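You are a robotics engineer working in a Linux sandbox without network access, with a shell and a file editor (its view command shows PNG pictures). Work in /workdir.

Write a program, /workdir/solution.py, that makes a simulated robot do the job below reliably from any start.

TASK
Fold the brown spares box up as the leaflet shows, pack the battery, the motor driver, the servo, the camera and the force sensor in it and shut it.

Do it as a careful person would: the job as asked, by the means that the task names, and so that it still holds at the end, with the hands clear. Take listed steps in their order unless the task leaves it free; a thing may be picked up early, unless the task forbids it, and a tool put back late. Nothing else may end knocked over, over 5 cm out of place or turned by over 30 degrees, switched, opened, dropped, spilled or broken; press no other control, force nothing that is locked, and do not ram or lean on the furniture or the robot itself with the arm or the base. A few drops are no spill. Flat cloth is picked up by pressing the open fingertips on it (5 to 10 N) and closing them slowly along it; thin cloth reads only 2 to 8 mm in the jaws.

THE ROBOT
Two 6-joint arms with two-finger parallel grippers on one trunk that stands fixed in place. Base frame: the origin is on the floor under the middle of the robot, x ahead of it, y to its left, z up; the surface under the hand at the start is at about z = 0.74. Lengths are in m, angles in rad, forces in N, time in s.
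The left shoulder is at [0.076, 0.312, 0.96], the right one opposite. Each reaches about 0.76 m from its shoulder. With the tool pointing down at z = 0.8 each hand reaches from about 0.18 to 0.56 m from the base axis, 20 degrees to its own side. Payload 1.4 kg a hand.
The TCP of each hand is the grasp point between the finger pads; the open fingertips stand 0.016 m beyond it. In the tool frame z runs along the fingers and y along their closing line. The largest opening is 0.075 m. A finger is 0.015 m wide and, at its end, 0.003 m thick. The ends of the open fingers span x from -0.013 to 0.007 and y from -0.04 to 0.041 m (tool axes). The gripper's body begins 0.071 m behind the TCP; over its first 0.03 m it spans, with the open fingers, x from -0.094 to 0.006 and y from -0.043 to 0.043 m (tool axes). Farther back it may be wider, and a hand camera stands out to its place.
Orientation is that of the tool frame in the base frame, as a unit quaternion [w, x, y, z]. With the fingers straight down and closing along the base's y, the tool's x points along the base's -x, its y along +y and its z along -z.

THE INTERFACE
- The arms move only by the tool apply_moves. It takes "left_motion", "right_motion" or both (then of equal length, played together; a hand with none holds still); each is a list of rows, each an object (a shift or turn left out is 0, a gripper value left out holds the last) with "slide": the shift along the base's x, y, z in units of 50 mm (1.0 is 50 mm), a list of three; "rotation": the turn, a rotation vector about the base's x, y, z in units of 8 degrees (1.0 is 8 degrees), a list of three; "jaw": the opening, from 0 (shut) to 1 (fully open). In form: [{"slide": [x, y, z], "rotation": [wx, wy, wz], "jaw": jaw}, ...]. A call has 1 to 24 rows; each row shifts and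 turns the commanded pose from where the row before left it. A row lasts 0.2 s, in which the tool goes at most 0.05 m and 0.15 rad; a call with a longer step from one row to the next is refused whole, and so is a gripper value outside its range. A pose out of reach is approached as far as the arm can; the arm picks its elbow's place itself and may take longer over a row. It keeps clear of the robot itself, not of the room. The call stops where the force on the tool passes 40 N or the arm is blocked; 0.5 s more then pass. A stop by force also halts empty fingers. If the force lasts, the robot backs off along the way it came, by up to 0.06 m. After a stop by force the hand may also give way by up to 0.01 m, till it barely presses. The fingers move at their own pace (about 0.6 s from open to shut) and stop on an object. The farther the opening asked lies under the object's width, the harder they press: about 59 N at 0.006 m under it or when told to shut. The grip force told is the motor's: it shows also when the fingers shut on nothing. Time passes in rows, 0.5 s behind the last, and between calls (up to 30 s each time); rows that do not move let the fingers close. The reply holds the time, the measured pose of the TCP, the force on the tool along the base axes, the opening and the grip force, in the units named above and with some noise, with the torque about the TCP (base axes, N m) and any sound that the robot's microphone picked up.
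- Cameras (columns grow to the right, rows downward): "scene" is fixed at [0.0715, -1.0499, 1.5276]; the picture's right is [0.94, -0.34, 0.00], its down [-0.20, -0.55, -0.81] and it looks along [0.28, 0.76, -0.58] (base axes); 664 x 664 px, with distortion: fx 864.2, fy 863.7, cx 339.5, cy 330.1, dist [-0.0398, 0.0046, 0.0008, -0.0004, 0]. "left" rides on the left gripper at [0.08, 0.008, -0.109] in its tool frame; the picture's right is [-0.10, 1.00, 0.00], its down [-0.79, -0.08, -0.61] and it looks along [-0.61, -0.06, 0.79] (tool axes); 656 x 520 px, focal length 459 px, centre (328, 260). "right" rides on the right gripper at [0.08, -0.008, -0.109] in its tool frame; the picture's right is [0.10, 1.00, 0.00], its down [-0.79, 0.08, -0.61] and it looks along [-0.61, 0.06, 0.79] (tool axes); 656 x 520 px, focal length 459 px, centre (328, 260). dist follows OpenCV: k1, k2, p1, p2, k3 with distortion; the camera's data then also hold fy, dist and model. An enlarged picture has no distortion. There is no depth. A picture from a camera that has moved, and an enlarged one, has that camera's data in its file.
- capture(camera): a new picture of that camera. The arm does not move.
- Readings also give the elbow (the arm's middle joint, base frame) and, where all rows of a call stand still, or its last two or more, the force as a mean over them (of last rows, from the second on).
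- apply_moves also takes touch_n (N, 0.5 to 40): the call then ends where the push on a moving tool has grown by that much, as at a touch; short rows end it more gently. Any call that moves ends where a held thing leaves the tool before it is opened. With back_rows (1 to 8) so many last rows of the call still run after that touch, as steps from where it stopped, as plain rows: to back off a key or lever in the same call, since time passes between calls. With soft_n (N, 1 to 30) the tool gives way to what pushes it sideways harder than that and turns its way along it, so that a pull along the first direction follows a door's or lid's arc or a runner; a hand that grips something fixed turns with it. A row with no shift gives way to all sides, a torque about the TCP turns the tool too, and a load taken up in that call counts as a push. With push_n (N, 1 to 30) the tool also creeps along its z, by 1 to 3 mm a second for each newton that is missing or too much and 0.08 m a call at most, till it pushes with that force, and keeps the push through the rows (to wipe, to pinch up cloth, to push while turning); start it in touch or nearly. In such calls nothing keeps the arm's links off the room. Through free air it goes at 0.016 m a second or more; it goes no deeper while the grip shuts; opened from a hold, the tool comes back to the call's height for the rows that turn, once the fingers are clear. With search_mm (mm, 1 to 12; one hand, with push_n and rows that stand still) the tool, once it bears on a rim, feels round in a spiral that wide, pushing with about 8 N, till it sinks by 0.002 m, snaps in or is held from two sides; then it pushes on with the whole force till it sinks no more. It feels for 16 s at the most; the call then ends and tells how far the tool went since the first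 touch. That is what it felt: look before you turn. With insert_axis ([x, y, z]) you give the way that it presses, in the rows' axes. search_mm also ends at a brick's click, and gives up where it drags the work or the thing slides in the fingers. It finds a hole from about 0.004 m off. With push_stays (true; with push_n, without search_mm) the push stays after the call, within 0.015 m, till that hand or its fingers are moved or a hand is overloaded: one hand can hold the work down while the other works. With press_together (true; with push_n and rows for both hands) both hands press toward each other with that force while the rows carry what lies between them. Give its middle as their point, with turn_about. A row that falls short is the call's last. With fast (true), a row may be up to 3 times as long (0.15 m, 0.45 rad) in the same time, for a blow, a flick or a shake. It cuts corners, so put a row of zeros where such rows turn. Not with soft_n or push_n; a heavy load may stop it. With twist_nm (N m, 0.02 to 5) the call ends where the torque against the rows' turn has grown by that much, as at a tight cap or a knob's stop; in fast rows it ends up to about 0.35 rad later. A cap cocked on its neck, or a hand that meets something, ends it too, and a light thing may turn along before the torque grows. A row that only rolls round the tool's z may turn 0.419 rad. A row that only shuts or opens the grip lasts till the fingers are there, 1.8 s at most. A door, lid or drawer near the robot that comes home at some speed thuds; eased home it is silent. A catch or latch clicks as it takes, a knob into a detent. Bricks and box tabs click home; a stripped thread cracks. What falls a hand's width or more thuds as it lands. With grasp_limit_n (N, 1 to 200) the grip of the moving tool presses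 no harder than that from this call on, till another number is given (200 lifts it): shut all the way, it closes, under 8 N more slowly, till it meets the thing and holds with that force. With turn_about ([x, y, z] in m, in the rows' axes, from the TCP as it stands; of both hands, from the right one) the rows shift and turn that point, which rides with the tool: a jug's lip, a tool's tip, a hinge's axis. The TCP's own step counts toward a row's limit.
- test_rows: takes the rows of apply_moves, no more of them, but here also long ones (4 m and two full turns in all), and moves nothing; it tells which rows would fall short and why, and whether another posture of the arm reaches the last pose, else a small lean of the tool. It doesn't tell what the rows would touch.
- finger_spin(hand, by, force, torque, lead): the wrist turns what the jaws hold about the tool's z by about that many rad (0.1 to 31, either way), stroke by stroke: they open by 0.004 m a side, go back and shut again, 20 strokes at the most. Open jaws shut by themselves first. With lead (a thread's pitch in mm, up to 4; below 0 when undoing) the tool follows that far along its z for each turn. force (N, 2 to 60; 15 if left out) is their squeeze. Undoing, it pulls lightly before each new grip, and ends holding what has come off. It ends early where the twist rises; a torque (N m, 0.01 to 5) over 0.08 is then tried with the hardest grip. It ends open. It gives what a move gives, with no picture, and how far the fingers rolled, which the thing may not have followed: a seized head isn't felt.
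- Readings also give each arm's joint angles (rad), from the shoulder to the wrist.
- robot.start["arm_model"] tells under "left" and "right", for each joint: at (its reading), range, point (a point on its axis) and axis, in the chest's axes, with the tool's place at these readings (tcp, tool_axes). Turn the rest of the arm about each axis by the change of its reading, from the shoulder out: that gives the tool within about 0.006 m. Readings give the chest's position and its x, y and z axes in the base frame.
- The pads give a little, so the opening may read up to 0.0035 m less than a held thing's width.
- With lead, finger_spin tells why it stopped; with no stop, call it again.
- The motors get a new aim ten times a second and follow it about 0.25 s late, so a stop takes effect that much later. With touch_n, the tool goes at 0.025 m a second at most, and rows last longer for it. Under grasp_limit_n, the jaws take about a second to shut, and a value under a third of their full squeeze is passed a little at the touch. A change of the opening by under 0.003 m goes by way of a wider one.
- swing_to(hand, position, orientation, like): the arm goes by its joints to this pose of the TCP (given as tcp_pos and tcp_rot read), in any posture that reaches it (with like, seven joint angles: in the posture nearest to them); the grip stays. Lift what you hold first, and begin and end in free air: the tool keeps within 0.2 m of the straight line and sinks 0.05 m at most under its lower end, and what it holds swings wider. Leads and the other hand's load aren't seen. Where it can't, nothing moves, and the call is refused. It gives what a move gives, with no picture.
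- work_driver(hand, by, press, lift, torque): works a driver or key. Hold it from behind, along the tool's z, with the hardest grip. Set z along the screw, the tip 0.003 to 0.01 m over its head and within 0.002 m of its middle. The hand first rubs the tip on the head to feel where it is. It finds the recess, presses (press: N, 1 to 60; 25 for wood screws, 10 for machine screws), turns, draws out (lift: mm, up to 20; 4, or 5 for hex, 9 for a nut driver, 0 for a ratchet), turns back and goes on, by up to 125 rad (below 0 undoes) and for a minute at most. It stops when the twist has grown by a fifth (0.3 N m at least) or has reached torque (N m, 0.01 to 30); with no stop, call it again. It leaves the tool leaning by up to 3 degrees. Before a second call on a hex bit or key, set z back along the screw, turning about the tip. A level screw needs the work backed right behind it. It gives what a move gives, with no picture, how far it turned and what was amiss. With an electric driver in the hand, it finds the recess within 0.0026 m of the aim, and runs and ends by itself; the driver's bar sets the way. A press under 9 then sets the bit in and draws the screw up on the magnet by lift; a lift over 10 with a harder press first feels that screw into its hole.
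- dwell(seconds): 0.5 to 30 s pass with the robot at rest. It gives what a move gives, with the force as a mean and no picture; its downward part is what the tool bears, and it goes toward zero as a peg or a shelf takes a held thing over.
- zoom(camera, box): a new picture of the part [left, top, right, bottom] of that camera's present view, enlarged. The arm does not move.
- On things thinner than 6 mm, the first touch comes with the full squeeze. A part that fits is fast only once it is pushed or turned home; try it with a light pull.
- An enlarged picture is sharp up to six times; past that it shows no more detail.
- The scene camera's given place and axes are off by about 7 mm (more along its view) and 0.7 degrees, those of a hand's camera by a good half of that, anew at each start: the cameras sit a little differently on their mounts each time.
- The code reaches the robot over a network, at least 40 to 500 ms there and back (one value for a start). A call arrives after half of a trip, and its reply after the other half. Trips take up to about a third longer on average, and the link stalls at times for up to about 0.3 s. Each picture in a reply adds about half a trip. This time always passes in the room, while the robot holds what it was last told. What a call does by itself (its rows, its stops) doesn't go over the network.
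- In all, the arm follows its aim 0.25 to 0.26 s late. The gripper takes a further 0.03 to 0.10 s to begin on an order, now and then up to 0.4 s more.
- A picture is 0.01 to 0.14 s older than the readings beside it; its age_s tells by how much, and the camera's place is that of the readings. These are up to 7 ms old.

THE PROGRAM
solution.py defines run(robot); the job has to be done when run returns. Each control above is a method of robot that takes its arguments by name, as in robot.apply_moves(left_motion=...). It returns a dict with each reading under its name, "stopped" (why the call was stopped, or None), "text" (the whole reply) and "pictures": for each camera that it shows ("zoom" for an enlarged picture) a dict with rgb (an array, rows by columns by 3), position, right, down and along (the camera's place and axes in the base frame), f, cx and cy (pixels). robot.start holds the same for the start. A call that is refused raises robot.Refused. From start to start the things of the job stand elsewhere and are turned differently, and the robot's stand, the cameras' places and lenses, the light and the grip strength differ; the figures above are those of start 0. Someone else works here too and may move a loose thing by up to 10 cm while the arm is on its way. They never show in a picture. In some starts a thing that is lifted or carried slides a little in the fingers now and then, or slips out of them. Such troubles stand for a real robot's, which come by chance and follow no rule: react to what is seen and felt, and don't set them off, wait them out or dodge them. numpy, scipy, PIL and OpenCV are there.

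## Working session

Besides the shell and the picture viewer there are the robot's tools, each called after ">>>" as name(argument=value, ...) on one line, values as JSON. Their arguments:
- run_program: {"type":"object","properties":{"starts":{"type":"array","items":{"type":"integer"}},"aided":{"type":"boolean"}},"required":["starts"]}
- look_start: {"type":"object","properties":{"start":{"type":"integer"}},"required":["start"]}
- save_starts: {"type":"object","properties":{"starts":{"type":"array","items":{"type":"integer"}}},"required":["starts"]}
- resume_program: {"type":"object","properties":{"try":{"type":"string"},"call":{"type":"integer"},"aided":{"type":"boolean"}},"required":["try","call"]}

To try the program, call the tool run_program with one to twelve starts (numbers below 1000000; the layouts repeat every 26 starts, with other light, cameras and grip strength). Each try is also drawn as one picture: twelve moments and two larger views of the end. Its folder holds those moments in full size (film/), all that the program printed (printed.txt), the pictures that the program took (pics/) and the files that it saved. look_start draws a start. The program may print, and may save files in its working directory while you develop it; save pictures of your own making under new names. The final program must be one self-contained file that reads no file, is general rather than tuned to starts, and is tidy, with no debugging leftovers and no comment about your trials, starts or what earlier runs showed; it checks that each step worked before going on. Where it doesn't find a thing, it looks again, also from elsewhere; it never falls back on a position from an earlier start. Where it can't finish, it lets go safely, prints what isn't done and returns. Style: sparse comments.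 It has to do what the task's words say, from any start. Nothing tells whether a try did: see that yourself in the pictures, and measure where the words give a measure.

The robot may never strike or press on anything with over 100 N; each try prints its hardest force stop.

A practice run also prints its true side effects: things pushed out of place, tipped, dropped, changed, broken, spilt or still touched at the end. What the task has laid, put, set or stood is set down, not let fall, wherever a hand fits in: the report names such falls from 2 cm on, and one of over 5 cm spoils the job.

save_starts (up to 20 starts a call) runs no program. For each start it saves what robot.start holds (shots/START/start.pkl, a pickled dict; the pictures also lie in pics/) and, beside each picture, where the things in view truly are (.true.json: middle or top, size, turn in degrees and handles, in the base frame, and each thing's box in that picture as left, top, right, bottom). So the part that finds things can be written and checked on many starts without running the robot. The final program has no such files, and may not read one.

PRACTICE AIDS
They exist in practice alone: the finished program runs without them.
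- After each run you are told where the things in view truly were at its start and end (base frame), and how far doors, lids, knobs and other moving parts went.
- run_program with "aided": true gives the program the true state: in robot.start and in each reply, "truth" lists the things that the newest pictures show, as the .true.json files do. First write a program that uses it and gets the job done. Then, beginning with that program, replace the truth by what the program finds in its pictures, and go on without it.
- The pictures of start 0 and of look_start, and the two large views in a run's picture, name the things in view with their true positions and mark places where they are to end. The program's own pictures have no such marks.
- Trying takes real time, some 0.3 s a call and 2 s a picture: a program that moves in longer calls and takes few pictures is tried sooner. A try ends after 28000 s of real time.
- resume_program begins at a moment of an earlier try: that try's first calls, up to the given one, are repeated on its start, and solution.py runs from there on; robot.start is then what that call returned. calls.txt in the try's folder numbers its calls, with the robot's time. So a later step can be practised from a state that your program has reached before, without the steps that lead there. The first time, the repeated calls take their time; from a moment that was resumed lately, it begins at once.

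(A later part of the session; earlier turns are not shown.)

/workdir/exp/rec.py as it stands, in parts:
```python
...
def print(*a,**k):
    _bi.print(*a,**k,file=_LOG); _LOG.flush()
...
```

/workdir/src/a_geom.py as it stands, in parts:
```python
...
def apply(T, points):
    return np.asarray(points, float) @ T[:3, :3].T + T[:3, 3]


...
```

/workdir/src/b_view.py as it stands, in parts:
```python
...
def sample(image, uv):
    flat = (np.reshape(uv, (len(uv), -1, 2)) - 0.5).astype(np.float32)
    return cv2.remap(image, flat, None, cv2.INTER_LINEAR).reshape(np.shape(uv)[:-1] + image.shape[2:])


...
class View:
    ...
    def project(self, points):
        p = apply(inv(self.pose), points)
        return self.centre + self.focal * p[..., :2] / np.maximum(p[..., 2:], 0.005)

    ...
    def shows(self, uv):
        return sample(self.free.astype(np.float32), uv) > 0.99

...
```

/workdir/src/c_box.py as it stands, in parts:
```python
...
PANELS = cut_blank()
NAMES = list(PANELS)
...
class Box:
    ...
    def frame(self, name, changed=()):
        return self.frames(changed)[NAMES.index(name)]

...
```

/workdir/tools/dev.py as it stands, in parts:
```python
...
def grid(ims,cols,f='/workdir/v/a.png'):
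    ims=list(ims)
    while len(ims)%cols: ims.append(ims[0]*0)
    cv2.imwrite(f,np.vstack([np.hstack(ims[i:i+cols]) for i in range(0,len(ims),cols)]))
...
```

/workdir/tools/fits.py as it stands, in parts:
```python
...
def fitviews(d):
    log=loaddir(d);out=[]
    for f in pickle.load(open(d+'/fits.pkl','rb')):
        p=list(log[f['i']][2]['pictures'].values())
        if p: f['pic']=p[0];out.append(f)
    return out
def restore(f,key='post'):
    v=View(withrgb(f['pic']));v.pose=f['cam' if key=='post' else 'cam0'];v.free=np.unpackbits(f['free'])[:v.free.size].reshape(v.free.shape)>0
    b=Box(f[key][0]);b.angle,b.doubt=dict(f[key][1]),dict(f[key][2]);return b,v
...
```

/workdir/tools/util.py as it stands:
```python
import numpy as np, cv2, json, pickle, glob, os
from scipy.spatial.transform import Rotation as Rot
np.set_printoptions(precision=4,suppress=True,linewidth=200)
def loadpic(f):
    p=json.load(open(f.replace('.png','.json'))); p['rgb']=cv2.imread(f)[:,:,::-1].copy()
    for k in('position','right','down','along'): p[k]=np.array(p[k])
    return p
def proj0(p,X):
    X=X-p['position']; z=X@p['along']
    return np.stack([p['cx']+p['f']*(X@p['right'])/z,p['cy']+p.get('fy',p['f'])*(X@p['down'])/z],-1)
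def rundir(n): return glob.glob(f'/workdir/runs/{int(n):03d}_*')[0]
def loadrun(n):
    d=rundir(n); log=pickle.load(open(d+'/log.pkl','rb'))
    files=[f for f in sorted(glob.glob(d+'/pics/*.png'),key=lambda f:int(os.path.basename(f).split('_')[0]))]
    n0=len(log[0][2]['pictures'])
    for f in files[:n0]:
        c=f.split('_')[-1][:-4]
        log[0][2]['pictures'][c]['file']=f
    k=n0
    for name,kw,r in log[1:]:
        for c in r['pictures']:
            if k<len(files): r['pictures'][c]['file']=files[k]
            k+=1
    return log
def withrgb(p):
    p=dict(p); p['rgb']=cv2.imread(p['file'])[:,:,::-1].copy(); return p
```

```bash
cd /workdir && ./lg 044_start4
```

```text
#1 t3 l 270,300,955 d 1,1,-1 F 3,-1,2 w74.8 r 270,-300,955 d 1,0,-0 F 3,0,1 w75.0 | box 374,-24,1
#4 t7 l 370,300,955 d -1,0,0 F -3,-1,-1 w74.8 r 370,-300,955 d 1,0,0 F 1,-0,2 w75.0 | box 374,-24,1
#7 t11 l 330,200,830 d -1,2,0 F 1,1,2 w74.8 r 330,-100,830 d -1,-0,1 F -1,0,1 w75.0 | box 374,-24,1
#10 t16 l 390,171,860 d -1,-0,-0 F -3,2,-0 w52.1 r 390,-129,860 d 0,-1,-1 F 0,0,-1 w52.0 | box 374,-24,1
#13 t23 l 390,229,850 d -0,1,-2 F 4,-1,0 w75.1 r 390,-71,850 d 0,-0,-0 F -4,-3,-1 w75.0 | box 374,-24,1
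pry right side right 0 0.0 38
#17 t36 r 107,-0,29 d -8,-9,-13 F -0,3,18 w74.9 LIM-16 | box 374,-24,1
  #18 fit 37/40 box 381,-28,0.3 cam 0,0,-2,-6,-3,-0
  #18 fit 37/40 box 381,-28,0.3 cam 0,0,-2,-6,-3,-0
  #18 fit 37/40 box 381,-28,0.3 cam 0,0,-2,-6,-3,-0
   !! 19 ['stopped in row 3 (right hand): the force on the tool passed its limit at 44 N (the readings are from after the stop); the commanded pose is now the measured one']
#19 t38 r 80,-22,4 d 0,0,0 F -2,2,9 w74.9 LIM-1 | box 375,-24,2
#20 t40 r 80,-22,80 d -4,-1,-5 F 5,4,0 w75.0 | box 374,-24,1
pry right side right 0 2.0 38
#21 t42 r 107,-0,29 d -7,-3,-6 F 4,4,-1 w75.0 | box 374,-24,1
  #22 fit 94/100 box 377,-30,0.1 cam 0,-0,-1,-0,-3,0
#23 t45 r 107,0,2 d -10,-5,-5 F -2,3,26 w74.5 | box 374,-24,1
#24 t47 r 107,0,1 d -6,-6,-7 F 2,2,24 w61.7 | box 375,-25,1
#25 t49 r 100,0,16 d -11,-10,-9 F -10,1,31 w38.4 | box 378,-24,2 rs=6
#26 t52 r 107,0,36 d -5,-3,-4 F -7,-4,-0 w74.5 | box 373,-25,1
#26 t52 | box 373,-25,1
  #27 fit 104/107 box 373,-34,-0.3 cam 0,0,-0,1,-3,0 rs=8~1(6)
pry right side right 0 0.0 38
   !! 28 ['stopped in row 6 (right hand): the force on the tool passed its limit at 40 N (the readings are from after the stop); the commanded pose is now the measured one']
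#28 t55 r 92,-9,14 d 0,0,0 F -1,-0,-2 w74.5 | box 371,-27,1 rbe=1 rs=3
#29 t57 r 92,-9,80 d 3,3,1 F 5,4,-1 w74.5 | box 372,-27,1 rs=5
pry right side right 0 0.0 38
#30 t60 r 107,0,29 d -17,-12,-19 F -1,2,17 w74.4 LIM-16 | box 368,-28,0/tilt2 rfe=2 rs=1
  #31 fit 28/33 box 367,-36,-1.4 cam -0,-0,1,2,1,-0 rs=8~1(1)
  #31 fit 28/33 box 367,-36,-1.4 cam -0,-0,1,2,1,-0 rs=8~1(1)
  #31 fit 31/36 box 368,-36,-1.1 cam -0,-0,0,1,0,0 rs=-4~5(1)
#32 t62 r 107,0,2 d 1,1,-2 F -4,-1,18 w74.4 | box 374,-30,2 rs=5
#33 t64 r 107,0,2 d -0,-1,-4 F -4,1,23 w74.3 | box 374,-30,2
#34 t65 r 107,0,1 d -3,-1,-4 F 5,4,26 w73.2 | box 374,-30,2
#35 t68 r 97,0,18 d 2,-5,-0 F -2,0,25 w50.0 | box 372,-30,2 rs=52
#36 t71 r 107,0,36 d 3,3,2 F -7,-5,-0 w74.8 | box 360,-30,1 rs=28
#36 t71 | box 360,-30,1
  #37 fit 69/81 box 359,-38,0.2 cam -0,0,-1,-1,0,-0 rs=26~1(28)
pry left side right 0 0.0 38
#38 t75 r -107,0,29 d 2,4,3 F -0,-0,1 w74.8 | box 360,-30,1
  #39 fit 78/83 box 357,-38,0.3 cam -0,0,-3,-6,-1,0
#40 t78 r -107,0,2 d 1,2,0 F 1,1,21 w74.5 | box 360,-30,1
#41 t79 r -107,0,1 d -0,1,-0 F -3,0,17 w66.5 | box 359,-30,1
#42 t82 r -98,-0,17 d 6,3,-4 F 5,4,17 w40.5 | box 358,-30,1 ls=5
#43 t84 r -107,0,36 d 2,2,0 F 2,3,-1 w74.4 | box 359,-30,2
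#43 t84 | box 359,-30,2
  #44 fit 82/86 box 356,-37,0.6 cam 0,0,-2,-5,1,-0 ls=8~1(5)
pry left side right 0 0.0 38
#45 t87 r -108,0,29 d 2,2,0 F 3,2,-1 w74.4 | box 359,-30,2
  #46 fit 78/82 box 356,-38,0.6 cam 0,0,-3,-7,1,0
#47 t90 r -108,0,2 d 0,1,-0 F 2,1,21 w74.2 | box 359,-30,2
#48 t91 r -108,0,2 d -1,-0,-1 F 3,3,23 w74.2 | box 359,-30,2
#49 t92 r -108,0,1 d -1,1,-1 F -2,1,20 w65.7 | box 358,-30,2
#50 t94 r -99,0,17 d -1,1,-1 F 1,2,16 w49.7 | box 363,-29,2 ls=51
#51 t97 r -108,0,36 d 2,2,1 F 2,3,-2 w74.4 | box 375,-28,3 ls=25
#51 t97 | box 375,-28,3
  #52 fit 78/82 box 372,-35,2.3 cam -0,-0,-3,-7,1,-1 ls=24~1(25)
hold 12 115 0.049 1.5 False
#53 t103 r -85,-332,200 d 3,2,1 F -1,-0,-1 w74.4 | box 375,-28,3
#54 t108 l 0,165,43 d -0,-0,1 F -2,1,1 w75.1 | box 375,-28,3
  #55 fit 88/91 box 371,-37,2.2 cam 0,-0,-1,4,2,0
#56 t111 l 0,165,3 d -1,0,-2 F -1,1,18 w74.9 | box 375,-28,3
#57 t112 l 0,165,3 d -3,1,-2 F 4,1,21 w74.9 | box 375,-28,3
#59 t122 r 45,-25,23 d 16,-3,-9 F 4,-2,4 w30.6 | box 364,-29,0 rs=89
#60 t123 r 45,-25,23 d -0,-12,-20 F 6,-1,3 w30.6 | box 349,-27,-5 rs=82
#62 t129 r 92,-25,84 d 2,2,0 F 7,2,-0 w75.0 | box 349,-27,-5 lbe=1 rs=46
  #63 fit 26/80 box 377,-33,-5.5 cam -0,0,0,-0,-1,1 rs=85~7(46) rfe=11~2(1) rbe=-15~10(1)
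  #63 fit 20/81 box 378,-23,-2.9 cam 0,0,-0,0,0,0 rs=89~2(46) rfe=6~1(1) rbe=-15~10(1)
  #63 fit 20/84 box 378,-24,-3.4 cam 0,0,-0,1,-0,0 rs=89~2(46) rfe=6~1(1) rbe=-15~10(1) ls=24~10(25)
#64 t135 r -108,44,131 d 3,2,4 F -0,-0,1 w75.0 | box 349,-27,-5
  #65 fit 159/191 box 348,-33,-6.5 cam -0,0,-2,-7,1,0 rs=63~3(46) rfe=-10~7 rbe=-15~10(1)
hold 12 115 0.041 3.0 True
#67 t144 r 44,-50,20 d -11,-1,-9 F -0,1,2 w30.1 | box 349,-27,-5
#68 t145 r 44,-50,20 d -17,-2,-15 F 4,2,6 w30.1 | box 349,-27,-5
#70 t151 r 91,-50,84 d 2,2,1 F 5,4,0 w74.9 | box 349,-27,-5
  #71 fit 42/85 box 348,-35,-6.3 cam -0,0,-0,-5,-4,-0 rs=88~8(46) rfe=-12~10(1) rbe=-2~10(1)
  #71 fit 52/124 box 385,0,-5.6 cam 0,-0,0,0,-0,-0 rs=91~5(46) rfe=2~1(1) rbe=-1~4(1)
  #71 fit 41/87 box 347,-34,-6.3 cam 0,0,-0,-3,1,-0 rs=88~10(46) rfe=-14~10(1) rbe=0~10(1) ls=27~4
#72 t155 r 33,-112,131 d 1,2,1 F 3,2,-0 w74.9 | box 349,-27,-5
  #73 fit 159/185 box 350,-37,-6.4 cam -0,0,-0,-4,-4,0 rs=97~8 rfe=-6~10(1) rbe=-15~10(1)
  #73 fit 159/185 box 350,-37,-6.4 cam -0,0,-0,-4,-4,0 rs=97~8 rfe=-6~10(1) rbe=-15~10(1)
  #73 fit 161/165 box 348,-37,-6.5 cam -0,0,-0,-3,1,0 rs=94~10 rfe=0~10(1) rbe=-15~10(1) ls=27~1
#74 t161 r 25,-8,100 d 4,2,2 F 2,2,-0 w74.9 | box 349,-27,-5
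  #75 fit 126/134 box 346,-33,-6.6 cam 0,0,-1,-1,1,0 rs=45~2(46) rfe=-1~1(1) rbe=2~1(1)
hold 12 116 0.040 3.0 True
#77 t172 r 43,-50,18 d 15,3,-9 F 5,-1,4 w30.4 | box 337,-22,-10 rs=91
#78 t173 r 43,-50,18 d 9,2,-16 F 5,-2,10 w30.5 | box 333,-20,-11 rs=90
#80 t180 r 91,-50,84 d 2,2,1 F 5,3,-1 w74.9 | box 333,-20,-11 rs=49
  #81 fit 28/115 box 350,-35,-7.0 cam 0,-0,0,-0,-0,-0 rs=67~1(49) rfe=-15~10(1) rbe=-20~10(1)
  #81 fit 96/199 box 359,-33,-12.9 cam 0,0,0,0,-0,-0 rs=117~1(49) rfe=-5~5(1) rbe=-3~1(1)
  #81 fit 95/198 box 359,-33,-12.9 cam 0,0,0,1,-0,-0 rs=117~1(49) rfe=-7~5(1) rbe=-2~1(1) ls=30~10
#82 t184 r 33,-112,131 d 3,2,1 F 1,2,-0 w74.9 | box 333,-20,-11
  #83 fit 167/192 box 332,-30,-12.6 cam -0,-0,-1,-1,-1,0 rs=89~8 rfe=-8~10(1) rbe=-15~10(1)
  #83 fit 167/192 box 332,-30,-12.6 cam -0,-0,-1,-1,-1,0 rs=89~8 rfe=-8~10(1) rbe=-15~10(1)
  #83 fit 167/192 box 332,-30,-12.6 cam -0,-0,-1,-1,-0,0 rs=89~10 rfe=-8~10(1) rbe=-15~10(1) ls=27~1
#84 t190 r 26,-15,100 d 4,3,3 F -2,-4,1 w74.9 | box 333,-20,-11
  #85 fit 104/114 box 329,-26,-12.6 cam -0,-0,-1,-2,1,-0 rs=49~2(49) rfe=-0~1(1) rbe=3~3(1)
hold 12 114 0.043 5.5 True
#87 t201 r 42,-50,16 d 8,-3,-10 F 3,-3,4 w30.7 | box 316,-11,-18 rs=89
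   !! 88 ['heard: thud']
#88 t202 r 42,-50,16 d 3,-5,-14 F 7,1,13 w30.2 | box 315,-10,-19
#90 t211 r 91,-50,84 d 3,2,1 F 3,2,-0 w75.0 | box 313,-10,-19 rs=50
  #91 fit 44/137 box 329,-27,-15.9 cam 0,0,-0,-2,-1,-0 rs=83~1(50) rfe=7~10(1) rbe=-2~10(1)
  #91 fit 77/126 box 310,-17,-20.6 cam 0,0,1,-6,2,0 rs=74~8(50) rfe=-8~10(1) rbe=-2~10(1)
  #91 fit 77/136 box 311,-17,-20.5 cam 0,0,0,-5,-0,0 rs=74~10(50) rfe=-8~10(1) rbe=-2~10(1) ls=25~2
#92 t214 r 5,-117,131 d 4,4,1 F 2,2,-0 w75.0 | box 313,-10,-19 rfe=0
  #93 fit 153/170 box 310,-18,-20.5 cam 0,0,-1,-5,3,0 rs=94~8 rfe=-2~10(0) rbe=-15~10(1)
  #93 fit 153/170 box 310,-18,-20.5 cam 0,0,-1,-5,3,0 rs=94~8 rfe=-2~10(0) rbe=-15~10(1)
  #93 fit 180/188 box 310,-18,-20.4 cam 0,0,-1,-5,2,0 rs=47~1 rfe=-0~1(0) rbe=-15~10(1) ls=26~1
hold 12 115 0.038 2.5 False
#94 t218 l -0,156,43 d 0,1,-1 F 2,-1,-2 w75.2 | box 313,-9,-19
#95 t221 l -0,165,43 d 1,1,1 F -3,0,-0 w75.2 | box 313,-9,-19
  #96 fit 54/56 box 307,-19,-20.6 cam 0,0,-0,3,4,0 rbe=-15~10(1)
#97 t224 l -0,165,3 d -1,1,-2 F -2,1,14 w74.8 | box 313,-9,-19
#98 t225 l -0,165,3 d -1,1,-3 F 1,1,22 w74.7 | box 313,-9,-19
#100 t233 r 41,0,13 d 24,2,-6 F 8,0,14 w30.9 | box 313,-9,-19 rfe=-1 rbe=-1 rs=134
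#101 t234 r 41,0,13 d 23,-0,-9 F 7,-0,25 w31.0 | box 313,-9,-19
#103 t244 r 91,-0,84 d 2,3,1 F 3,3,-1 w74.5 | box 309,-9,-20 rs=80
  #104 fit 157/233 box 312,-18,-20.5 cam -0,0,-2,-6,-9,0 rs=91~1(80) rfe=-15~10(-1) rbe=-4~1(-1)
  #104 fit 141/235 box 313,-18,-20.3 cam 0,0,-2,-6,-10,0 rs=91~1(80) rfe=-15~10(-1) rbe=-4~1(-1)
  #104 fit 154/234 box 312,-18,-20.5 cam 0,0,-2,-6,-9,-0 rs=91~1(80) rfe=-15~10(-1) rbe=-4~1(-1) ls=26~1
Traceback (most recent call last):
  File "solution.py", line 1319, in run
    try: _run(R)
         ~~~~^^^
  File "solution.py", line 1244, in run
    b.fold_tray();b.fold_lid()
    ~~~~~~~~~~~^^
  File "solution.py", line 1218, in fold_tray
    self.stand_up(name, 85, 150, 19)
    ~~~~~~~~~~~~~^^^^^^^^^^^^^^^^^^^
  File "solution.py", line 1211, in stand_up
    self.insist(f"the {name} would not stay up", lambda: self.measured(name) > least, step)
    ~~~~~~~~~~~^^^^^^^^^^^^^^^^^^^^^^^^^^^^^^^^^^^^^^^^^^^^^^^^^^^^^^^^^^^^^^^^^^^^^^^^^^^^
  File "solution.py", line 909, in insist
    step(attempt)
    ~~~~^^^^^^^^^
  File "solution.py", line 1209, in step
    self.fold_over(name, angle + 4 * attempt, newtons and newtons + 2 * attempt, 2 + attempt)
    ~~~~~~~~~~~~~~^^^^^^^^^^^^^^^^^^^^^^^^^^^^^^^^^^^^^^^^^^^^^^^^^^^^^^^^^^^^^^^^^^^^^^^^^^^
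  File "solution.py", line 1106, in fold_over
    stance = stances[self.hold_for(arm, ways, [(abs(x) / 10, x, 10 if on_lid else 165) for x in (-30, 0, 30)])]
                     ~~~~~~~~~~~~~^^^^^^^^^^^^^^^^^^^^^^^^^^^^^^^^^^^^^^^^^^^^^^^^^^^^^^^^^^^^^^^^^^^^^^^^^^^^
  File "solution.py", line 1014, in hold_for
    raise Failed("the hands cannot both reach the blank")
<run_path>.Failed: the hands cannot both reach the blank
```

```bash
cd /workdir && ./lg 044_start7; cat exp/old_g_fold.txt
```

```text
#1 t2 l 270,300,955 d -3,0,0 F 2,-0,1 w75.2 r 270,-300,955 d 0,2,0 F 3,-0,1 w74.9 | box 429,-3,4
#4 t6 l 370,300,955 d 0,2,1 F -4,1,-2 w75.2 r 370,-300,955 d -1,0,1 F -4,-1,-1 w74.9 | box 429,-3,4
#7 t10 l 360,220,830 d -1,-0,1 F -0,0,2 w75.2 r 360,-80,830 d 0,-0,2 F -1,-2,-1 w74.9 | box 429,-3,4
#10 t14 l 420,191,860 d 1,-1,1 F -0,0,0 w52.2 r 420,-109,860 d 0,-1,-0 F 4,2,0 w52.0 | box 429,-3,4
#13 t20 l 420,249,850 d 1,0,-1 F 3,-1,-1 w75.1 r 420,-51,850 d -0,-1,1 F -2,-3,-0 w74.9 | box 429,-3,4
#16 t29 r -168,-360,200 d 1,1,-1 F -2,1,-2 w74.9 | box 429,-3,4
#17 t32 l 0,60,43 d 1,-0,-0 F -3,3,0 w75.1 | box 429,-3,4
  #18 fit 69/77 box 431,2,5.7 cam 0,-0,-0,1,2,0
#19 t35 l 0,60,3 d -1,2,-1 F -2,2,9 w75.0 | box 429,-3,4
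#20 t36 l -37,92,3 d 20,-16,0 F 5,-5,15 w74.8 | box 416,7,3
#21 t38 l -39,89,3 d 21,-14,0 F 5,-4,14 w74.8 | box 399,20,2
#22 t38 l -26,77,3 d 20,-12,0 F 4,-4,14 w74.8 | box 394,24,2
#23 t41 l -0,60,93 d 0,0,-2 F 0,0,-2 w74.9 | box 393,25,2
  #24 fit 105/107 box 395,30,4.1 cam 0,-0,-1,2,4,-0
pry right side left 0 2.0 38
#25 t46 l 107,0,29 d -18,15,-23 F 1,-1,9 w74.9 LIM-10 | box 393,25,2 rbe=2
  #26 fit 52/70 box 399,32,4.2 cam -0,-0,-0,4,-9,0
#27 t48 l 107,-0,2 d -8,7,-2 F -4,-0,25 w74.3 | box 398,23,2
#28 t50 l 107,-0,1 d 0,7,-3 F 1,-1,23 w53.7 | box 397,23,2
#29 t52 l 101,0,14 d -6,9,-3 F -8,0,26 w38.0 | box 399,23,2
#30 t55 l 107,-0,36 d 1,-1,1 F -7,5,-0 w75.3 | box 392,23,1
#30 t55 | box 392,23,1
  #31 fit 128/141 box 398,30,3.3 cam 0,-0,-1,5,-2,-0 rs=0~1(0)
pry right side left 50 3.0 38
#32 t57 l 107,50,29 d -0,-2,-1 F 5,-3,-1 w75.3 | box 392,23,1
  #33 fit 71/81 box 399,30,3.3 cam -0,0,-1,4,-1,-0
#34 t60 l 107,50,2 d -3,0,-5 F 0,-3,19 w74.6 | box 392,23,1
#35 t61 l 107,50,2 d -5,1,-7 F -1,-2,24 w74.6 | box 392,23,1
#36 t62 l 107,50,1 d -5,1,-7 F 4,-4,26 w63.2 | box 392,23,1
#37 t64 l 99,50,16 d -12,5,-11 F -8,-2,28 w38.7 | box 396,24,1 rs=9
#38 t67 l 107,50,36 d -0,0,1 F -6,4,0 w75.1 | box 392,24,1
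#38 t67 | box 392,24,1
  #39 fit 78/89 box 398,32,3.3 cam 0,-0,-2,4,1,0 rs=7~4(9)
pry right side left 50 3.0 38
#40 t69 l 107,50,29 d 0,-1,1 F -6,3,-1 w75.1 | box 392,24,1
  #41 fit 73/85 box 398,32,3.4 cam -0,-0,-2,4,-1,0 rs=3~4(9)
#42 t71 l 107,50,2 d -4,2,-5 F -4,1,19 w74.6 | box 392,24,1
#43 t72 l 107,50,2 d -4,3,-7 F -2,-2,23 w74.6 | box 392,24,1
#44 t74 l 107,50,1 d -5,2,-7 F 4,-3,23 w65.3 | box 393,24,1
#45 t76 l 99,50,17 d -4,5,-6 F -3,-1,24 w47.4 | box 388,24,1 rs=54
#46 t79 l 107,50,36 d -0,1,-1 F -7,4,1 w74.9 | box 376,25,0 rs=28
#46 t79 | box 376,25,0
  #47 fit 61/76 box 383,30,2.5 cam 0,-0,-0,0,-3,1 rs=26~2(28)
pry left side left 0 0.0 38
#48 t82 l -107,0,29 d -2,-0,0 F 2,-3,-1 w74.9 | box 376,25,0
  #49 fit 80/80 box 381,31,2.3 cam -0,-0,-3,6,-0,-0
#50 t84 l -107,0,2 d -4,0,-3 F 2,-3,19 w74.6 | box 376,25,0
#51 t85 l -107,0,2 d -5,2,-4 F 2,-2,22 w74.7 | box 376,25,0
#52 t86 l -107,0,1 d -3,1,-3 F -2,0,23 w65.0 | box 375,25,0
#53 t88 l -99,0,17 d 1,0,-4 F 5,-5,21 w42.3 | box 374,25,0 ls=21
#54 t91 l -107,0,36 d -2,-0,-2 F 2,-2,-2 w75.0 | box 375,25,0
#54 t91 | box 375,25,0
  #55 fit 83/85 box 380,31,2.2 cam 0,-0,-2,8,-1,-0 ls=20~1(21)
hold 6 119 0.065 5.5 False
#56 t95 l 0,165,43 d -1,-1,-1 F 0,-0,-1 w75.0 | box 375,25,0
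  #57 fit 58/58 box 379,32,2.4 cam 0,-0,-0,2,3,-0
#58 t98 l 0,165,3 d -2,-1,-2 F 0,0,19 w74.9 | box 375,25,0
#60 t107 r 45,-50,23 d -20,-15,-17 F -5,-3,6 w29.9 | box 375,25,0 rs=24
#61 t108 r 45,-50,23 d -22,-17,-19 F -1,-4,16 w29.8 | box 375,25,0
#63 t113 r 91,-50,84 d -1,-0,-1 F 3,-0,-1 w74.9 | box 375,25,0
  #64 fit 61/82 box 376,33,2.3 cam -0,-0,0,2,3,0 rs=87~8(24) rfe=6~10(0) rbe=-15~10(1)
  #64 fit 61/82 box 376,33,2.3 cam -0,-0,0,2,2,0 rs=87~8(24) rfe=6~10(0) rbe=-15~10(1)
  #64 fit 60/81 box 376,33,2.3 cam -0,-0,0,2,3,0 rs=87~10(24) rfe=6~10(0) rbe=-15~10(1) ls=20~10
#65 t117 r 31,36,96 d -0,-1,-0 F 2,2,0 w74.9 | box 375,25,0
  #66 fit 61/105 box 379,34,2.1 cam -0,0,-1,-1,1,0 rs=64~1(24) rfe=-1~6 rbe=-4~2(1)
  #66 fit 40/95 box 415,34,1.9 cam 0,-0,0,0,-0,-0 rs=107~8(24) rfe=10~3 rbe=2~2(1)
  #66 fit 61/105 box 379,34,2.1 cam -0,0,-1,-1,1,0 rs=64~1(24) rfe=-1~6 rbe=-4~2(1) ls=20~10(21)
hold 7 117 0.065 5.5 True
#67 t123 r 44,-50,20 d -15,-14,-16 F 3,-1,10 w29.9 | box 375,25,0
#68 t124 r 44,-50,20 d -18,-15,-18 F 3,-2,19 w29.9 | box 375,25,0
#70 t130 r 92,-50,84 d -2,-0,-1 F 6,2,-0 w74.8 | box 375,25,0
  #71 fit 66/89 box 376,33,2.3 cam 0,0,0,1,3,-0 rs=86~1(24) rfe=-15~10(0) rbe=-15~10(1)
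  #71 fit 66/89 box 376,33,2.3 cam 0,0,0,1,3,-0 rs=86~1(24) rfe=-15~10(0) rbe=-15~10(1)
  #71 fit 66/89 box 376,33,2.3 cam 0,0,0,1,3,-0 rs=86~1(24) rfe=-15~10(0) rbe=-15~10(1) ls=20~10
#72 t134 r 30,36,96 d 1,1,1 F -0,-1,-0 w74.8 | box 375,25,0
  #73 fit 59/104 box 379,34,2.1 cam 0,0,-1,-1,1,0 rs=64~1(24) rfe=3~6 rbe=-4~2(1)
  #73 fit 40/97 box 418,34,1.9 cam 0,-0,0,-0,-0,-0 rs=110~8(24) rfe=9~3 rbe=2~2(1)
  #73 fit 59/105 box 379,34,2.0 cam 0,0,-1,-1,0,0 rs=63~1(24) rfe=-4~6 rbe=-4~2(1) ls=20~10(21)
hold 7 118 0.065 5.5 True
#74 t140 r 43,-50,18 d -15,-16,-15 F 0,-4,14 w30.0 | box 375,25,0
#75 t141 r 43,-50,18 d -17,-18,-17 F 2,-3,22 w30.0 | box 375,25,0
#77 t149 r 91,-50,84 d -1,-1,-2 F 5,2,-0 w74.7 | box 375,25,0
  #78 fit 60/82 box 376,33,2.3 cam 0,0,0,1,3,-0 rs=84~8(24) rfe=9~10(0) rbe=-15~10(1)
  #78 fit 60/82 box 376,33,2.3 cam 0,0,0,1,3,-0 rs=84~8(24) rfe=9~10(0) rbe=-15~10(1)
  #78 fit 49/82 box 376,33,2.3 cam -0,0,0,1,2,-0 rs=87~4(24) rfe=6~4(0) rbe=-15~10(1) ls=20~10
#79 t154 r -117,4,131 d 0,1,2 F -1,-2,-1 w74.7 | box 375,25,0
  #80 fit 206/241 box 380,33,2.4 cam -0,0,-3,-9,2,0 rs=85~1 rfe=-14~9 rbe=-12~7(1)
hold 9 115 0.065 5.5 True
#82 t161 r 42,-50,16 d -14,-15,-15 F 3,-2,17 w29.9 | box 375,25,0
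#83 t162 r 42,-50,16 d -17,-16,-17 F 1,-2,22 w29.8 | box 375,25,0
#85 t170 r 91,-50,84 d -0,0,0 F 4,1,-0 w74.8 | box 375,25,0
  #86 fit 64/88 box 377,33,2.3 cam -0,0,0,1,2,-0 rs=85~2(24) rfe=-15~10(0) rbe=-15~10(1)
  #86 fit 64/88 box 377,33,2.3 cam -0,0,0,1,2,-0 rs=85~1(24) rfe=-15~10(0) rbe=-15~10(1)
  #86 fit 64/88 box 377,33,2.3 cam -0,0,0,1,2,-0 rs=85~1(24) rfe=-15~10(0) rbe=-15~10(1) ls=19~10
#87 t175 r -117,5,131 d -0,0,-0 F -2,-3,-1 w74.8 | box 375,25,0
  #88 fit 207/240 box 380,34,2.4 cam -0,0,-3,-8,2,0 rs=84~1 rfe=-12~9 rbe=-13~7(1)
hold 9 116 0.065 5.5 True
#90 t182 r 41,-50,13 d -13,-15,-13 F 2,-4,19 w29.7 | box 375,25,0
#91 t183 r 41,-50,13 d -17,-16,-16 F 2,-4,26 w29.6 | box 375,25,0
#93 t192 r 91,-50,84 d 0,-2,-1 F 6,2,-2 w74.9 | box 375,25,0
  #94 fit 58/72 box 377,33,2.2 cam -0,0,0,2,2,0 rs=91~2(24) rfe=2~1(0) rbe=-15~10(1)
  #94 fit 58/72 box 377,33,2.2 cam -0,0,0,2,2,0 rs=91~2(24) rfe=2~1(0) rbe=-15~10(1)
  #94 fit 62/85 box 377,33,2.2 cam -0,0,0,1,2,0 rs=86~2(24) rfe=-15~10(0) rbe=-15~10(1) ls=19~10
#95 t196 r 27,36,96 d -1,-2,1 F 4,3,-0 w74.9 | box 375,25,0
  #96 fit 66/106 box 379,34,2.2 cam -0,-0,-2,-2,1,-0 rs=65~1(24) rfe=3~6 rbe=-5~2(1)
  #96 fit 66/106 box 379,34,2.2 cam -0,-0,-2,-2,1,-0 rs=65~1(24) rfe=3~6 rbe=-5~2(1)
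  #96 fit 66/106 box 379,34,2.1 cam -0,-0,-2,-2,1,-0 rs=65~1(24) rfe=3~6 rbe=-5~2(1) ls=19~10(21)
Traceback (most recent call last):
  File "solution.py", line 1319, in run
    try: _run(R)
         ~~~~^^^
  File "solution.py", line 1244, in run
    b.fold_tray();b.fold_lid()
    ~~~~~~~~~~~^^
  File "solution.py", line 1218, in fold_tray
    self.stand_up(name, 85, 150, 19)
    ~~~~~~~~~~~~~^^^^^^^^^^^^^^^^^^^
  File "solution.py", line 1211, in stand_up
    self.insist(f"the {name} would not stay up", lambda: self.measured(name) > least, step)
    ~~~~~~~~~~~^^^^^^^^^^^^^^^^^^^^^^^^^^^^^^^^^^^^^^^^^^^^^^^^^^^^^^^^^^^^^^^^^^^^^^^^^^^^
  File "solution.py", line 913, in insist
    raise Failed(complaint)
<run_path>.Failed: the right side would not stay up

# Folding.

class Stance:
    """A hand with its jaws across a crease. Places are in mm in the crease's frame; a positive lean is inward."""

    def __init__(self, box, arm, name, along, flip, sway):
        self.box, self.arm, self.name, self.along = box, arm, name, -along * np.sign(flip)
        self.grip = rx(sway) @ rz(flip) @ DOWN
        self.cost = 0.25 * abs(sway) + 0.06 * abs(along)

    def at(self, x, z, lean, beside=0.0):
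        return self.box.hinge(self.name) @ mm(x, self.along, z) @ ry(-lean) @ mm(beside) @ self.grip

    def holding(self, angle, radius):
        return self.at(radius * cosd(angle), radius * sind(angle), angle - 90)


class Folder(Bench):
    def possible(self, arm, pose, opening, other=True):
        other = other and self.rig.other(arm).push.any()
        return arm.slack(pose) > 1.5 and self.clearance(arm, pose, opening, other=other) > 0.003

    def stance(self, name, poses, leans, opening, places, sways):
        """The stance that gets farthest through the leans, and the last lean that it reaches."""
        best = (-np.inf, None, None)
        stances = [Stance(self.box, arm, name, *rest) for arm in self.arms for rest in itertools.product(places, (90, -90), sways)]
        for stance in sorted(stances, key=lambda stance: stance.cost):
            if leans[-1] - stance.cost + 3 < best[0]:
                break
            reached = list(itertools.takewhile(lambda lean: self.possible(stance.arm, poses(stance, lean), opening), leans))
            if reached:
                ease = min(15, *(stance.arm.slack(poses(stance, lean)) for lean in reached)) / 5
                best = max(best, (reached[-1] - stance.cost + ease, stance, reached[-1]), key=lambda entry: entry[0])
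        if best[1] is None:
            raise Failed(f"the {name} is out of reach")
        return best[1:]

    def bear(self, arm, newtons):
        """Presses down until the reading shows about that force."""
        arm.press(0.6 * newtons).go()
        for _ in range(3):
            lack = newtons - arm.force[2]
            if abs(lack) < 4:
                break
            arm.press(np.clip(0.7 * lack - arm.push[2], 0.3 * newtons, 1.3 * newtons)).go()

    def pry(self, name, width, bite=15, hold=1, places=(0, -25, 25, -50, 50)):
        """Lifts a flat panel's edge: one finger holds the blank down, the other bites the edge, the hand rolls."""
        stance, lean = self.stance(name, lambda stance, lean: stance.at(width - 70, 1.5 + 30 * (lean < 0), lean, 36),
                                   range(-2, 39, 4), 75, places, (0, -8, 8, -16, 16))
        arm = stance.arm
        print('pry', name, arm.name, stance.along, stance.cost, lean)
        self.travel(arm.jaw(75), stance.at(width - 32, 28, -4))
        self.look(arm)
        arm.land(stance.at(width - 32, 0.5, -3.5))
        self.bear(arm, 25)
        arm.jaw(width + 4).step(stance.at(width - 32, 0, -2)).wait(2).go(grasp_limit_n=bite)
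        heel, behind = width - 32 - arm.width / 2, arm.width - width
        for roll in np.linspace(0, lean, 7)[1:]:
            span = np.sqrt(width ** 2 - (behind * sind(roll)) ** 2) + behind * cosd(roll)
            arm.step(stance.at(heel, 1 - roll / 9, roll, span / 2)).jaw(width - 10)
        arm.wait(hold).go()
        self.box.expect(name, 15, 6)
        if name == 'wall top':
            self.box.expect(name, 8, 2.4)
            self.box.expect('inner wall', 8, 6)
        arm.jaw(75, 1).to(stance.at(width - 32, 35, 0)).go(grasp_limit_n=200)
        self.look(arm)

    def bend(self, name, width):
        """Closes the jaws on a raised panel so that it stands between them, and folds it over."""
        start = self.box.angle[name]
        stance, lean = self.stance(name, lambda stance, lean: stance.holding(90 + lean, 30) if lean > 0 else stance.at(width * cosd(start) - 10, 20, -8),
                                   range(0, 36, 5), 40, (0, -25, 25, -50, 50), (0, -10, 10, -20, 20))
        arm = stance.arm
        print('bend', name, arm.name, stance.along, stance.cost, lean)
        x, z = width * cosd(start), width * sind(start)
        depth, room = min(z, 18), 5 if start < 35 else 12
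        self.travel(arm.jaw(45), stance.at(x + room, z + 12, -8, -22))
        arm.land(stance.at(x + room - depth * sind(8), z - depth, -8, -22))
        arm.to(stance.at(x - depth * sind(8), z - depth, -8, -8), speed=0.12).jaw(0, 1)
        rising = [stance.at(width * cosd(a) - depth * cosd(a) / sind(a) / 2, width * sind(a) - depth, 0) for a in (45, 60, 75) if a > start]
        radius = width - depth
        arm.to(*rising, stance.holding(90, radius), speed=0.06, push=(0, 0, -3)).go()
        arm.to(*(stance.holding(90 + lean * s, radius) for s in (0.5, 1)), speed=0.06, push=arm.push).go()
        self.box.expect(name, 55, 10)
        arm.to(stance.holding(90, radius), stance.holding(75, radius), push=arm.push).jaw(75, 1).to(stance.at(10, width + 35, 0))
        self.look(arm)

    def crease(self, name, width, angle, seconds):
        """Pins the blank with one finger and draws the other over the standing panel until it lies nearly flat."""
        heel = 4 - width
        stance, lean = self.stance(name, lambda stance, lean: stance.at(heel, 1.5 + 55 * (lean == 0), lean, 37 - 0.5 * lean),
                                   range(0, 29, 4), 70, (0, -25, 25, -50, 50), (0, -10, 10, -20, 20))
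        arm = stance.arm
        print('crease', name, arm.name, stance.along, stance.cost, lean)
        self.travel(arm.jaw(75), stance.at(heel, width + 12, 6, 37.5))
        arm.land(stance.at(heel, 1.5, 6, 37.5))
        self.bear(arm, 22)
        last = -heel * sind(180 - angle) / sind(180 - angle + lean)
        for opening, roll in zip(np.linspace(70, last, 9), np.minimum(np.arange(12, 60, 5), lean)):
            arm.jaw(opening).step(stance.at(heel, 1.5, roll, opening / 2))
        arm.go()
        self.rig.rest(seconds)
        self.box.expect(name, 0.52 * angle, 10)
        for opening in np.linspace(last, 75, 5)[1:]:
            arm.jaw(opening).step(stance.at(heel, 1.5, lean, opening / 2))
        arm.go()
        arm.to(stance.at(0, width + 35, 0))
        self.look(arm)

    def hold_for(self, worker, ways, spots):
        """Pins the blank with the other hand at one of the spots and returns the way that then suits the worker."""
        holder, swept, holds = self.rig.other(worker), [], []
        for cost, opening, way in ways:
            if all(self.possible(worker, pose, opening, other=False) for pose in way):
                swept.append((cost, np.concatenate([worker.balls(worker.believed(pose), opening) for pose in way]), way))
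        for (cost, x, y), yaw, lean in itertools.product(spots, range(0, 360, 30), (0, -15, 15, -30, 30)):
            pose = self.box.pose @ mm(x, y, 3) @ rz(yaw) @ ry(lean) @ DOWN
            if all(self.possible(holder, mm(z=z) @ pose, 75, other=False) for z in (0, 40)):
                if apart(holder.balls(pose, 75), as_balls(self.standing(), 0)) > 0.008:
                    holds.append((cost + 0.2 * abs(lean), holder.balls(holder.believed(pose), 75), pose))
        if holder.push.any():
            holds.append((-15, holder.balls(holder.believed(holder.goal), 75), None))
        if not swept or not holds:
            raise Failed("the hands cannot both reach the blank")
        (_, one, way), (_, two, pose) = min(itertools.product(swept, holds), key=lambda pair: (
            pair[0][0] + pair[1][0] + 2000 * max(0, 0.035 - apart(pair[0][1], pair[1][1]))))
        print('hold', len(swept), len(holds), apart(one, two), pose is None)
        if pose is not None:
            self.let_go(holder)
            self.travel(holder.jaw(75), mm(z=40) @ pose).land(pose)
            self.bear(holder, 22)
        return way

    def let_go(self, arm):
        if arm.push.any():
            arm.to(mm(z=40) @ arm.goal).go()

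    def standing(self):
        cloud = self.box.cloud()
        return np.r_[cloud[cloud[:, 2] > TABLE + 0.008], [(0, 0, 0)]]

    def nearer(self, y):
        """The hand on the side of that end of the blank."""
        return self.left if y * self.box.pose[1, 1] > 0 else self.right

    def fold_ear(self, side, end):
        """Takes the ear loosely between the fingers and turns it in with the wrist."""
        name, e = f"{side} {end} ear", 1 if end == "back" else -1
        arm = self.nearer(e)

        def fork(angle, flip, wall, sway, ahead=0):
            now, ear = (self.box.frame(name, {name: angle, **lean}) @ PANELS[name].hinge for lean in ({}, {f"{side} side": wall}))
            over = rx(-90 if ear[2, 1] > 0 else 90) @ mm(28 if flip == 0 else 36, 0, 4) @ ry(sway) @ rz(flip) @ DOWN
            return frame((ear @ ry(-ahead) @ over)[:3, :3], (now @ over)[:3, 3])

        ways = []
        for ahead, stop, flip, wall, sway in itertools.product((0, 20), (145, 125), (0, 180), (82, 90), (0, -12, 12)):
            way = [fork(0, flip, wall, sway, ahead)] + [fork(angle, flip, wall, sway) for angle in np.linspace(28, stop, 5)]
            ways.append((0.5 * (ahead + 145 - stop) + abs(wall - 82) + 0.3 * abs(sway), 15, [mm(z=30) @ way[0], *way]))
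        self.let_go(arm)
        hover, low, *turning = self.hold_for(arm, ways, [(0.05 * y, x, -e * y) for x in (-35, 0, 35) for y in (30, 115, 160)])
        self.travel(arm.jaw(34), hover).to(low, speed=0.12).jaw(5, 1).to(*turning).wait(6).go()
        arm.to(*turning[-2:1:-1]).jaw(20).to(self.within_reach(arm, mm(z=50) @ turning[2])).jaw(75, 1)
        self.box.expect(name, 65, 10)
        self.look(arm)

    def roll_front(self):
        box, arm = self.box, self.nearer(-1)
        stance = Stance(box, arm, "front wall", 0, 90, 0)
        names = ("front wall", "wall top", "inner wall")

        def spot(angles, radius, outward=1.5):
            T = inv(box.hinge("front wall")) @ box.frame("inner wall", zip(names, angles))
            return apply(T, np.array([0, -141.4 - radius, -outward]) / 1000)[::2] * 1000

        self.hold_for(arm, [(0, 50, [stance.at(-20, 55, 0), stance.at(0, 90, -10)])], [(abs(x) / 5, x, 40) for x in (-30, 0, 30)])
        x, z = spot([box.angle[name] for name in names], 46, 0)
        depth = min(z, 12)
        self.travel(arm.jaw(45), stance.at(x + 5, z + 12, -8, -22))
        arm.land(stance.at(x + 5 - depth * sind(8), z - depth, -8, -22))
        arm.to(stance.at(x - depth * sind(8), z - depth, -8, -8), speed=0.12).jaw(0, 1)
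        arm.to(*(stance.at(*spot(a, 46 - depth, 0), -8) for a in ((0, 22, 22), (0, 32, 32), (10, 36, 36), (25, 34, 30))), speed=0.06)
        arm.to(stance.at(*spot((15, 24, 20), 46 - depth, 0), -15)).jaw(50, 1).to(stance.at(80, 90, -20))
        for name, angle in zip(names, (5, 22, 12)):
            box.expect(name, angle, 6)
        self.look(arm)
        now = [box.angle[name] for name in names]
        x, z = spot(now, 39)
        self.travel(arm.jaw(45), stance.at(x + 22, z + 25, -20, 25)).to(stance.at(x + 16, z - 3, -20, 25))
        way = ((now, -20), ((30, 26, 18), -20), ((50, 32, 22), -20), ((68, 38, 25), -15), ((78, 42, 28), -8), ((82, 45, 40), 0))
        arm.to(*(stance.at(*spot(angles, 38), lean, 26) for angles, lean in way), speed=0.06).go()
        for opening, z in ((50, 48), (48, 40), (42, 35), (35, 30), (28, 26), (22, 22), (16, 16), (13, 10)):
            arm.jaw(opening).to(stance.at(3 - opening / 2, z, 0), speed=0.03).go()
        arm.jaw(0, 3).go()
        for lean in (8, 16, 24):
            arm.to(stance.at(-8, 10, lean, (10 + 40 * sind(lean)) / cosd(lean) / 2), push=(0, 0, -10)).go()
        arm.view()
        arm.jaw(12).to(stance.at(-3.5, 20, 0)).go(grasp_limit_n=10)
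        mate = self.rig.other(arm)
        self.let_go(mate)
        arm.to(stance.at(-8.5, 22, -8, 6)).jaw(15, 1).go()
        arm.press(1)
        poses = [(box.pose @ mm(x, -82, 51) @ rx(-lean) @ ry(sway) @ rz(flip) @ DOWN) for x in (-70, 70) for lean in (20, 30, 40) for sway in (-20, 0, 20) for flip in (90, -90)]
        poses = [pose for pose in poses if mate.slack(mm(z=25) @ pose) > 2]
        pose = max(poses, key=lambda pose: self.clearance(mate, pose, 5))
        print('top', self.clearance(mate, pose, 5), inv(box.pose) @ pose)
        self.travel(mate.jaw(5), mm(z=25) @ pose).land(mm(z=3) @ pose).go()
        for f in (8, 16, 22):
            mate.press(f).wait(2).go()
        mate.to(box.pose @ mm(0, 60, 40) @ inv(box.pose) @ pose).go()
        arm.jaw(30).to(stance.at(-3.5, 24, 0)).go(grasp_limit_n=200)
        arm.view()
        arm.to(stance.at(0, 100, 0)).jaw(75, 1)
        for name in ("front wall", "wall top", "inner wall", "left front ear", "right front ear", "left side", "right side"):
            box.expect(name, 89, 3)
        self.look(arm)
```

```bash
cd /workdir && cat tools/fits.py tools/dev.py && ./py tools/fits.py 044_start4 3 0.75 63 65 73 75 93 104
```

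```text
# fits.py [runprefix|-] [cols] [scale] [calls...]: overlays of the fits of a run
from dev import *
def fitviews(d):
    log=loaddir(d);out=[]
    for f in pickle.load(open(d+'/fits.pkl','rb')):
        p=list(log[f['i']][2]['pictures'].values())
        if p: f['pic']=p[0];out.append(f)
    return out
def restore(f,key='post'):
    v=View(withrgb(f['pic']));v.pose=f['cam' if key=='post' else 'cam0'];v.free=np.unpackbits(f['free'])[:v.free.size].reshape(v.free.shape)>0
    b=Box(f[key][0]);b.angle,b.doubt=dict(f[key][1]),dict(f[key][2]);return b,v
if __name__=='__main__':
    A=sys.argv[1:]+['-','3','0.7'][len(sys.argv)-1:]
    d=sorted(glob.glob('runs/*' if A[0]=='-' else f'runs/{A[0]}*'))[-1]
    F={f['n']:f for f in fitviews(d)};ims=[]
    for n,f in F.items():
        if A[3:] and str(n) not in A[3:]: continue
        im=overlay(*restore(f),float(A[2]));cv2.putText(im,str(n),(5,25),0,0.8,(255,0,255),2);ims.append(im)
    grid(ims,int(A[1]))
import sys; sys.path.insert(0,'/workdir/tools')
from util import *
exec(''.join(open(f).read() for f in sorted(glob.glob('/workdir/src/[a-z]_*.py'))))
def overlay(box,view,scale=1.0):
    im=cv2.resize(np.clip(view.rgb*np.where(view.free,1.15,0.7)[...,None],0,255).astype(np.uint8)[:,:,::-1],None,fx=scale,fy=scale).copy()
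    o,p,uv,n,band,backed=box.edges(view)
    if len(o):
        c=box.contrast(view,uv,n,band,backed,2).max(1)
        for q,k,b in zip(uv,c,backed): cv2.circle(im,tuple(((q*scale-.5)*8).astype(int)),10,((0,255,0) if not b else (255,200,0)) if k>0.13 else (0,0,255),-1,cv2.LINE_AA,3)
    return im
def grid(ims,cols,f='/workdir/v/a.png'):
    ims=list(ims)
    while len(ims)%cols: ims.append(ims[0]*0)
    cv2.imwrite(f,np.vstack([np.hstack(ims[i:i+cols]) for i in range(0,len(ims),cols)]))
def tname(n): return n[17:].replace('lid wing','wing').replace('lid flap','flap')
def shot(s):
    st=pickle.load(open(f'/workdir/shots/{s}/start.pkl','rb'));T={}
    for f in glob.glob(f'/workdir/shots/{s}/pics/*.true.json'):
        for t in json.load(open(f))['things']: T[t['name']]=t
    return st,T
def readpose(r,h):
    w=list(r[h+'_tcp_rot']);return frame(Rot.from_quat(w[1:]+w[:1]).as_matrix(),r[h+'_tcp_pos'])
def loaddir(d):
    log=pickle.load(open(d+'/log.pkl','rb'))
    files=sorted(glob.glob(d+'/pics/*.png'),key=lambda f:int(os.path.basename(f).split('_')[0]))
    k=len(log[0][2]['pictures'])
    for f in files[:k]: log[0][2]['pictures'][f.split('_')[-1][:-4]]['file']=f
    for name,kw,r in log[1:]:
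        for c in r['pictures']:
            if k<len(files): r['pictures'][c]['file']=files[k]
            k+=1
    return log
class Replay:
    Refused=KeyError
    def __init__(s,d): s.log=loaddir(d);s.i=0;s.start=s.get(0)
    def get(s,i): r=dict(s.log[i][2]);r['pictures']={c:withrgb(p) for c,p in r['pictures'].items()};return r
    def __getattr__(s,n):
        def g(**k):
            s.i+=1
            while s.log[s.i][0]!=n: s.i+=1
            return s.get(s.i)
        return g
```

View /workdir/v/a.png

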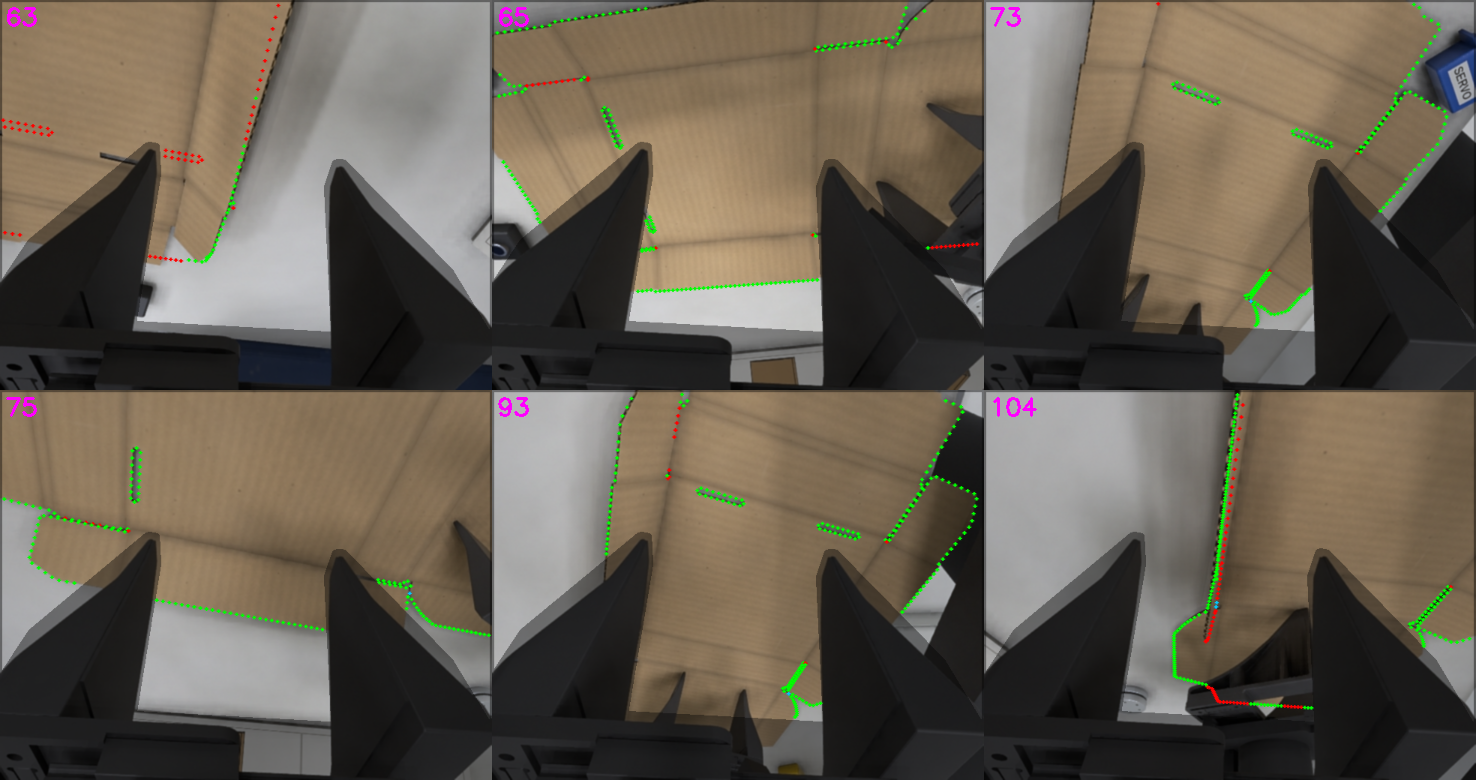

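```bash
cd /workdir && ./py <<'E'
from fits import *
import matplotlib; matplotlib.use('Agg'); import matplotlib.pyplot as plt
fig,ax=plt.subplots(2,3,figsize=(14,7))
for a,(d,n) in zip(ax.ravel(),[('044_start4',75),('044_start4',93),('044_start4',22),('044_start7',55),('044_start7',57),('044_start7',24)]):
    d=glob.glob(f'runs/{d}*')[0];f={f['n']:f for f in fitviews(d)}[n];b,v=restore(f)
    for name in NAMES[1:]:
        P=PANELS[name]
        if 'ear' in name: continue
        xs=np.arange(-12,12.1,.5);ys=np.arange(-60,60,3)
        pts=np.array([[apply(b.frame(name if x>0 else P.parent)@P.hinge,np.array([x,y,1.5])/1000) for y in ys[[0,-1]]] for x in xs])
        pts=np.linspace(pts[:,0],pts[:,1],40,axis=1)
        uv=v.project(pts);ok=v.shows(uv).all(0)&(sample(v.level,uv)>70).all(0)
        if ok.sum()>8:
            L=np.log(sample(v.level,uv)[:,ok]).mean(1);a.plot(xs,L-L[24],label=f'{name} {b.angle[name]:.0f}')
    a.legend(fontsize=7);a.grid()
plt.tight_layout();plt.savefig('v/a.png',dpi=80)
print(len([1 for d in glob.glob('runs/*') if os.path.exists(d+'/fits.pkl') for f in fitviews(d)]))
E
```

```text
Traceback (most recent call last):
  File "<stdin>", line 2, in <module>
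ModuleNotFoundError: No module named 'matplotlib'
```

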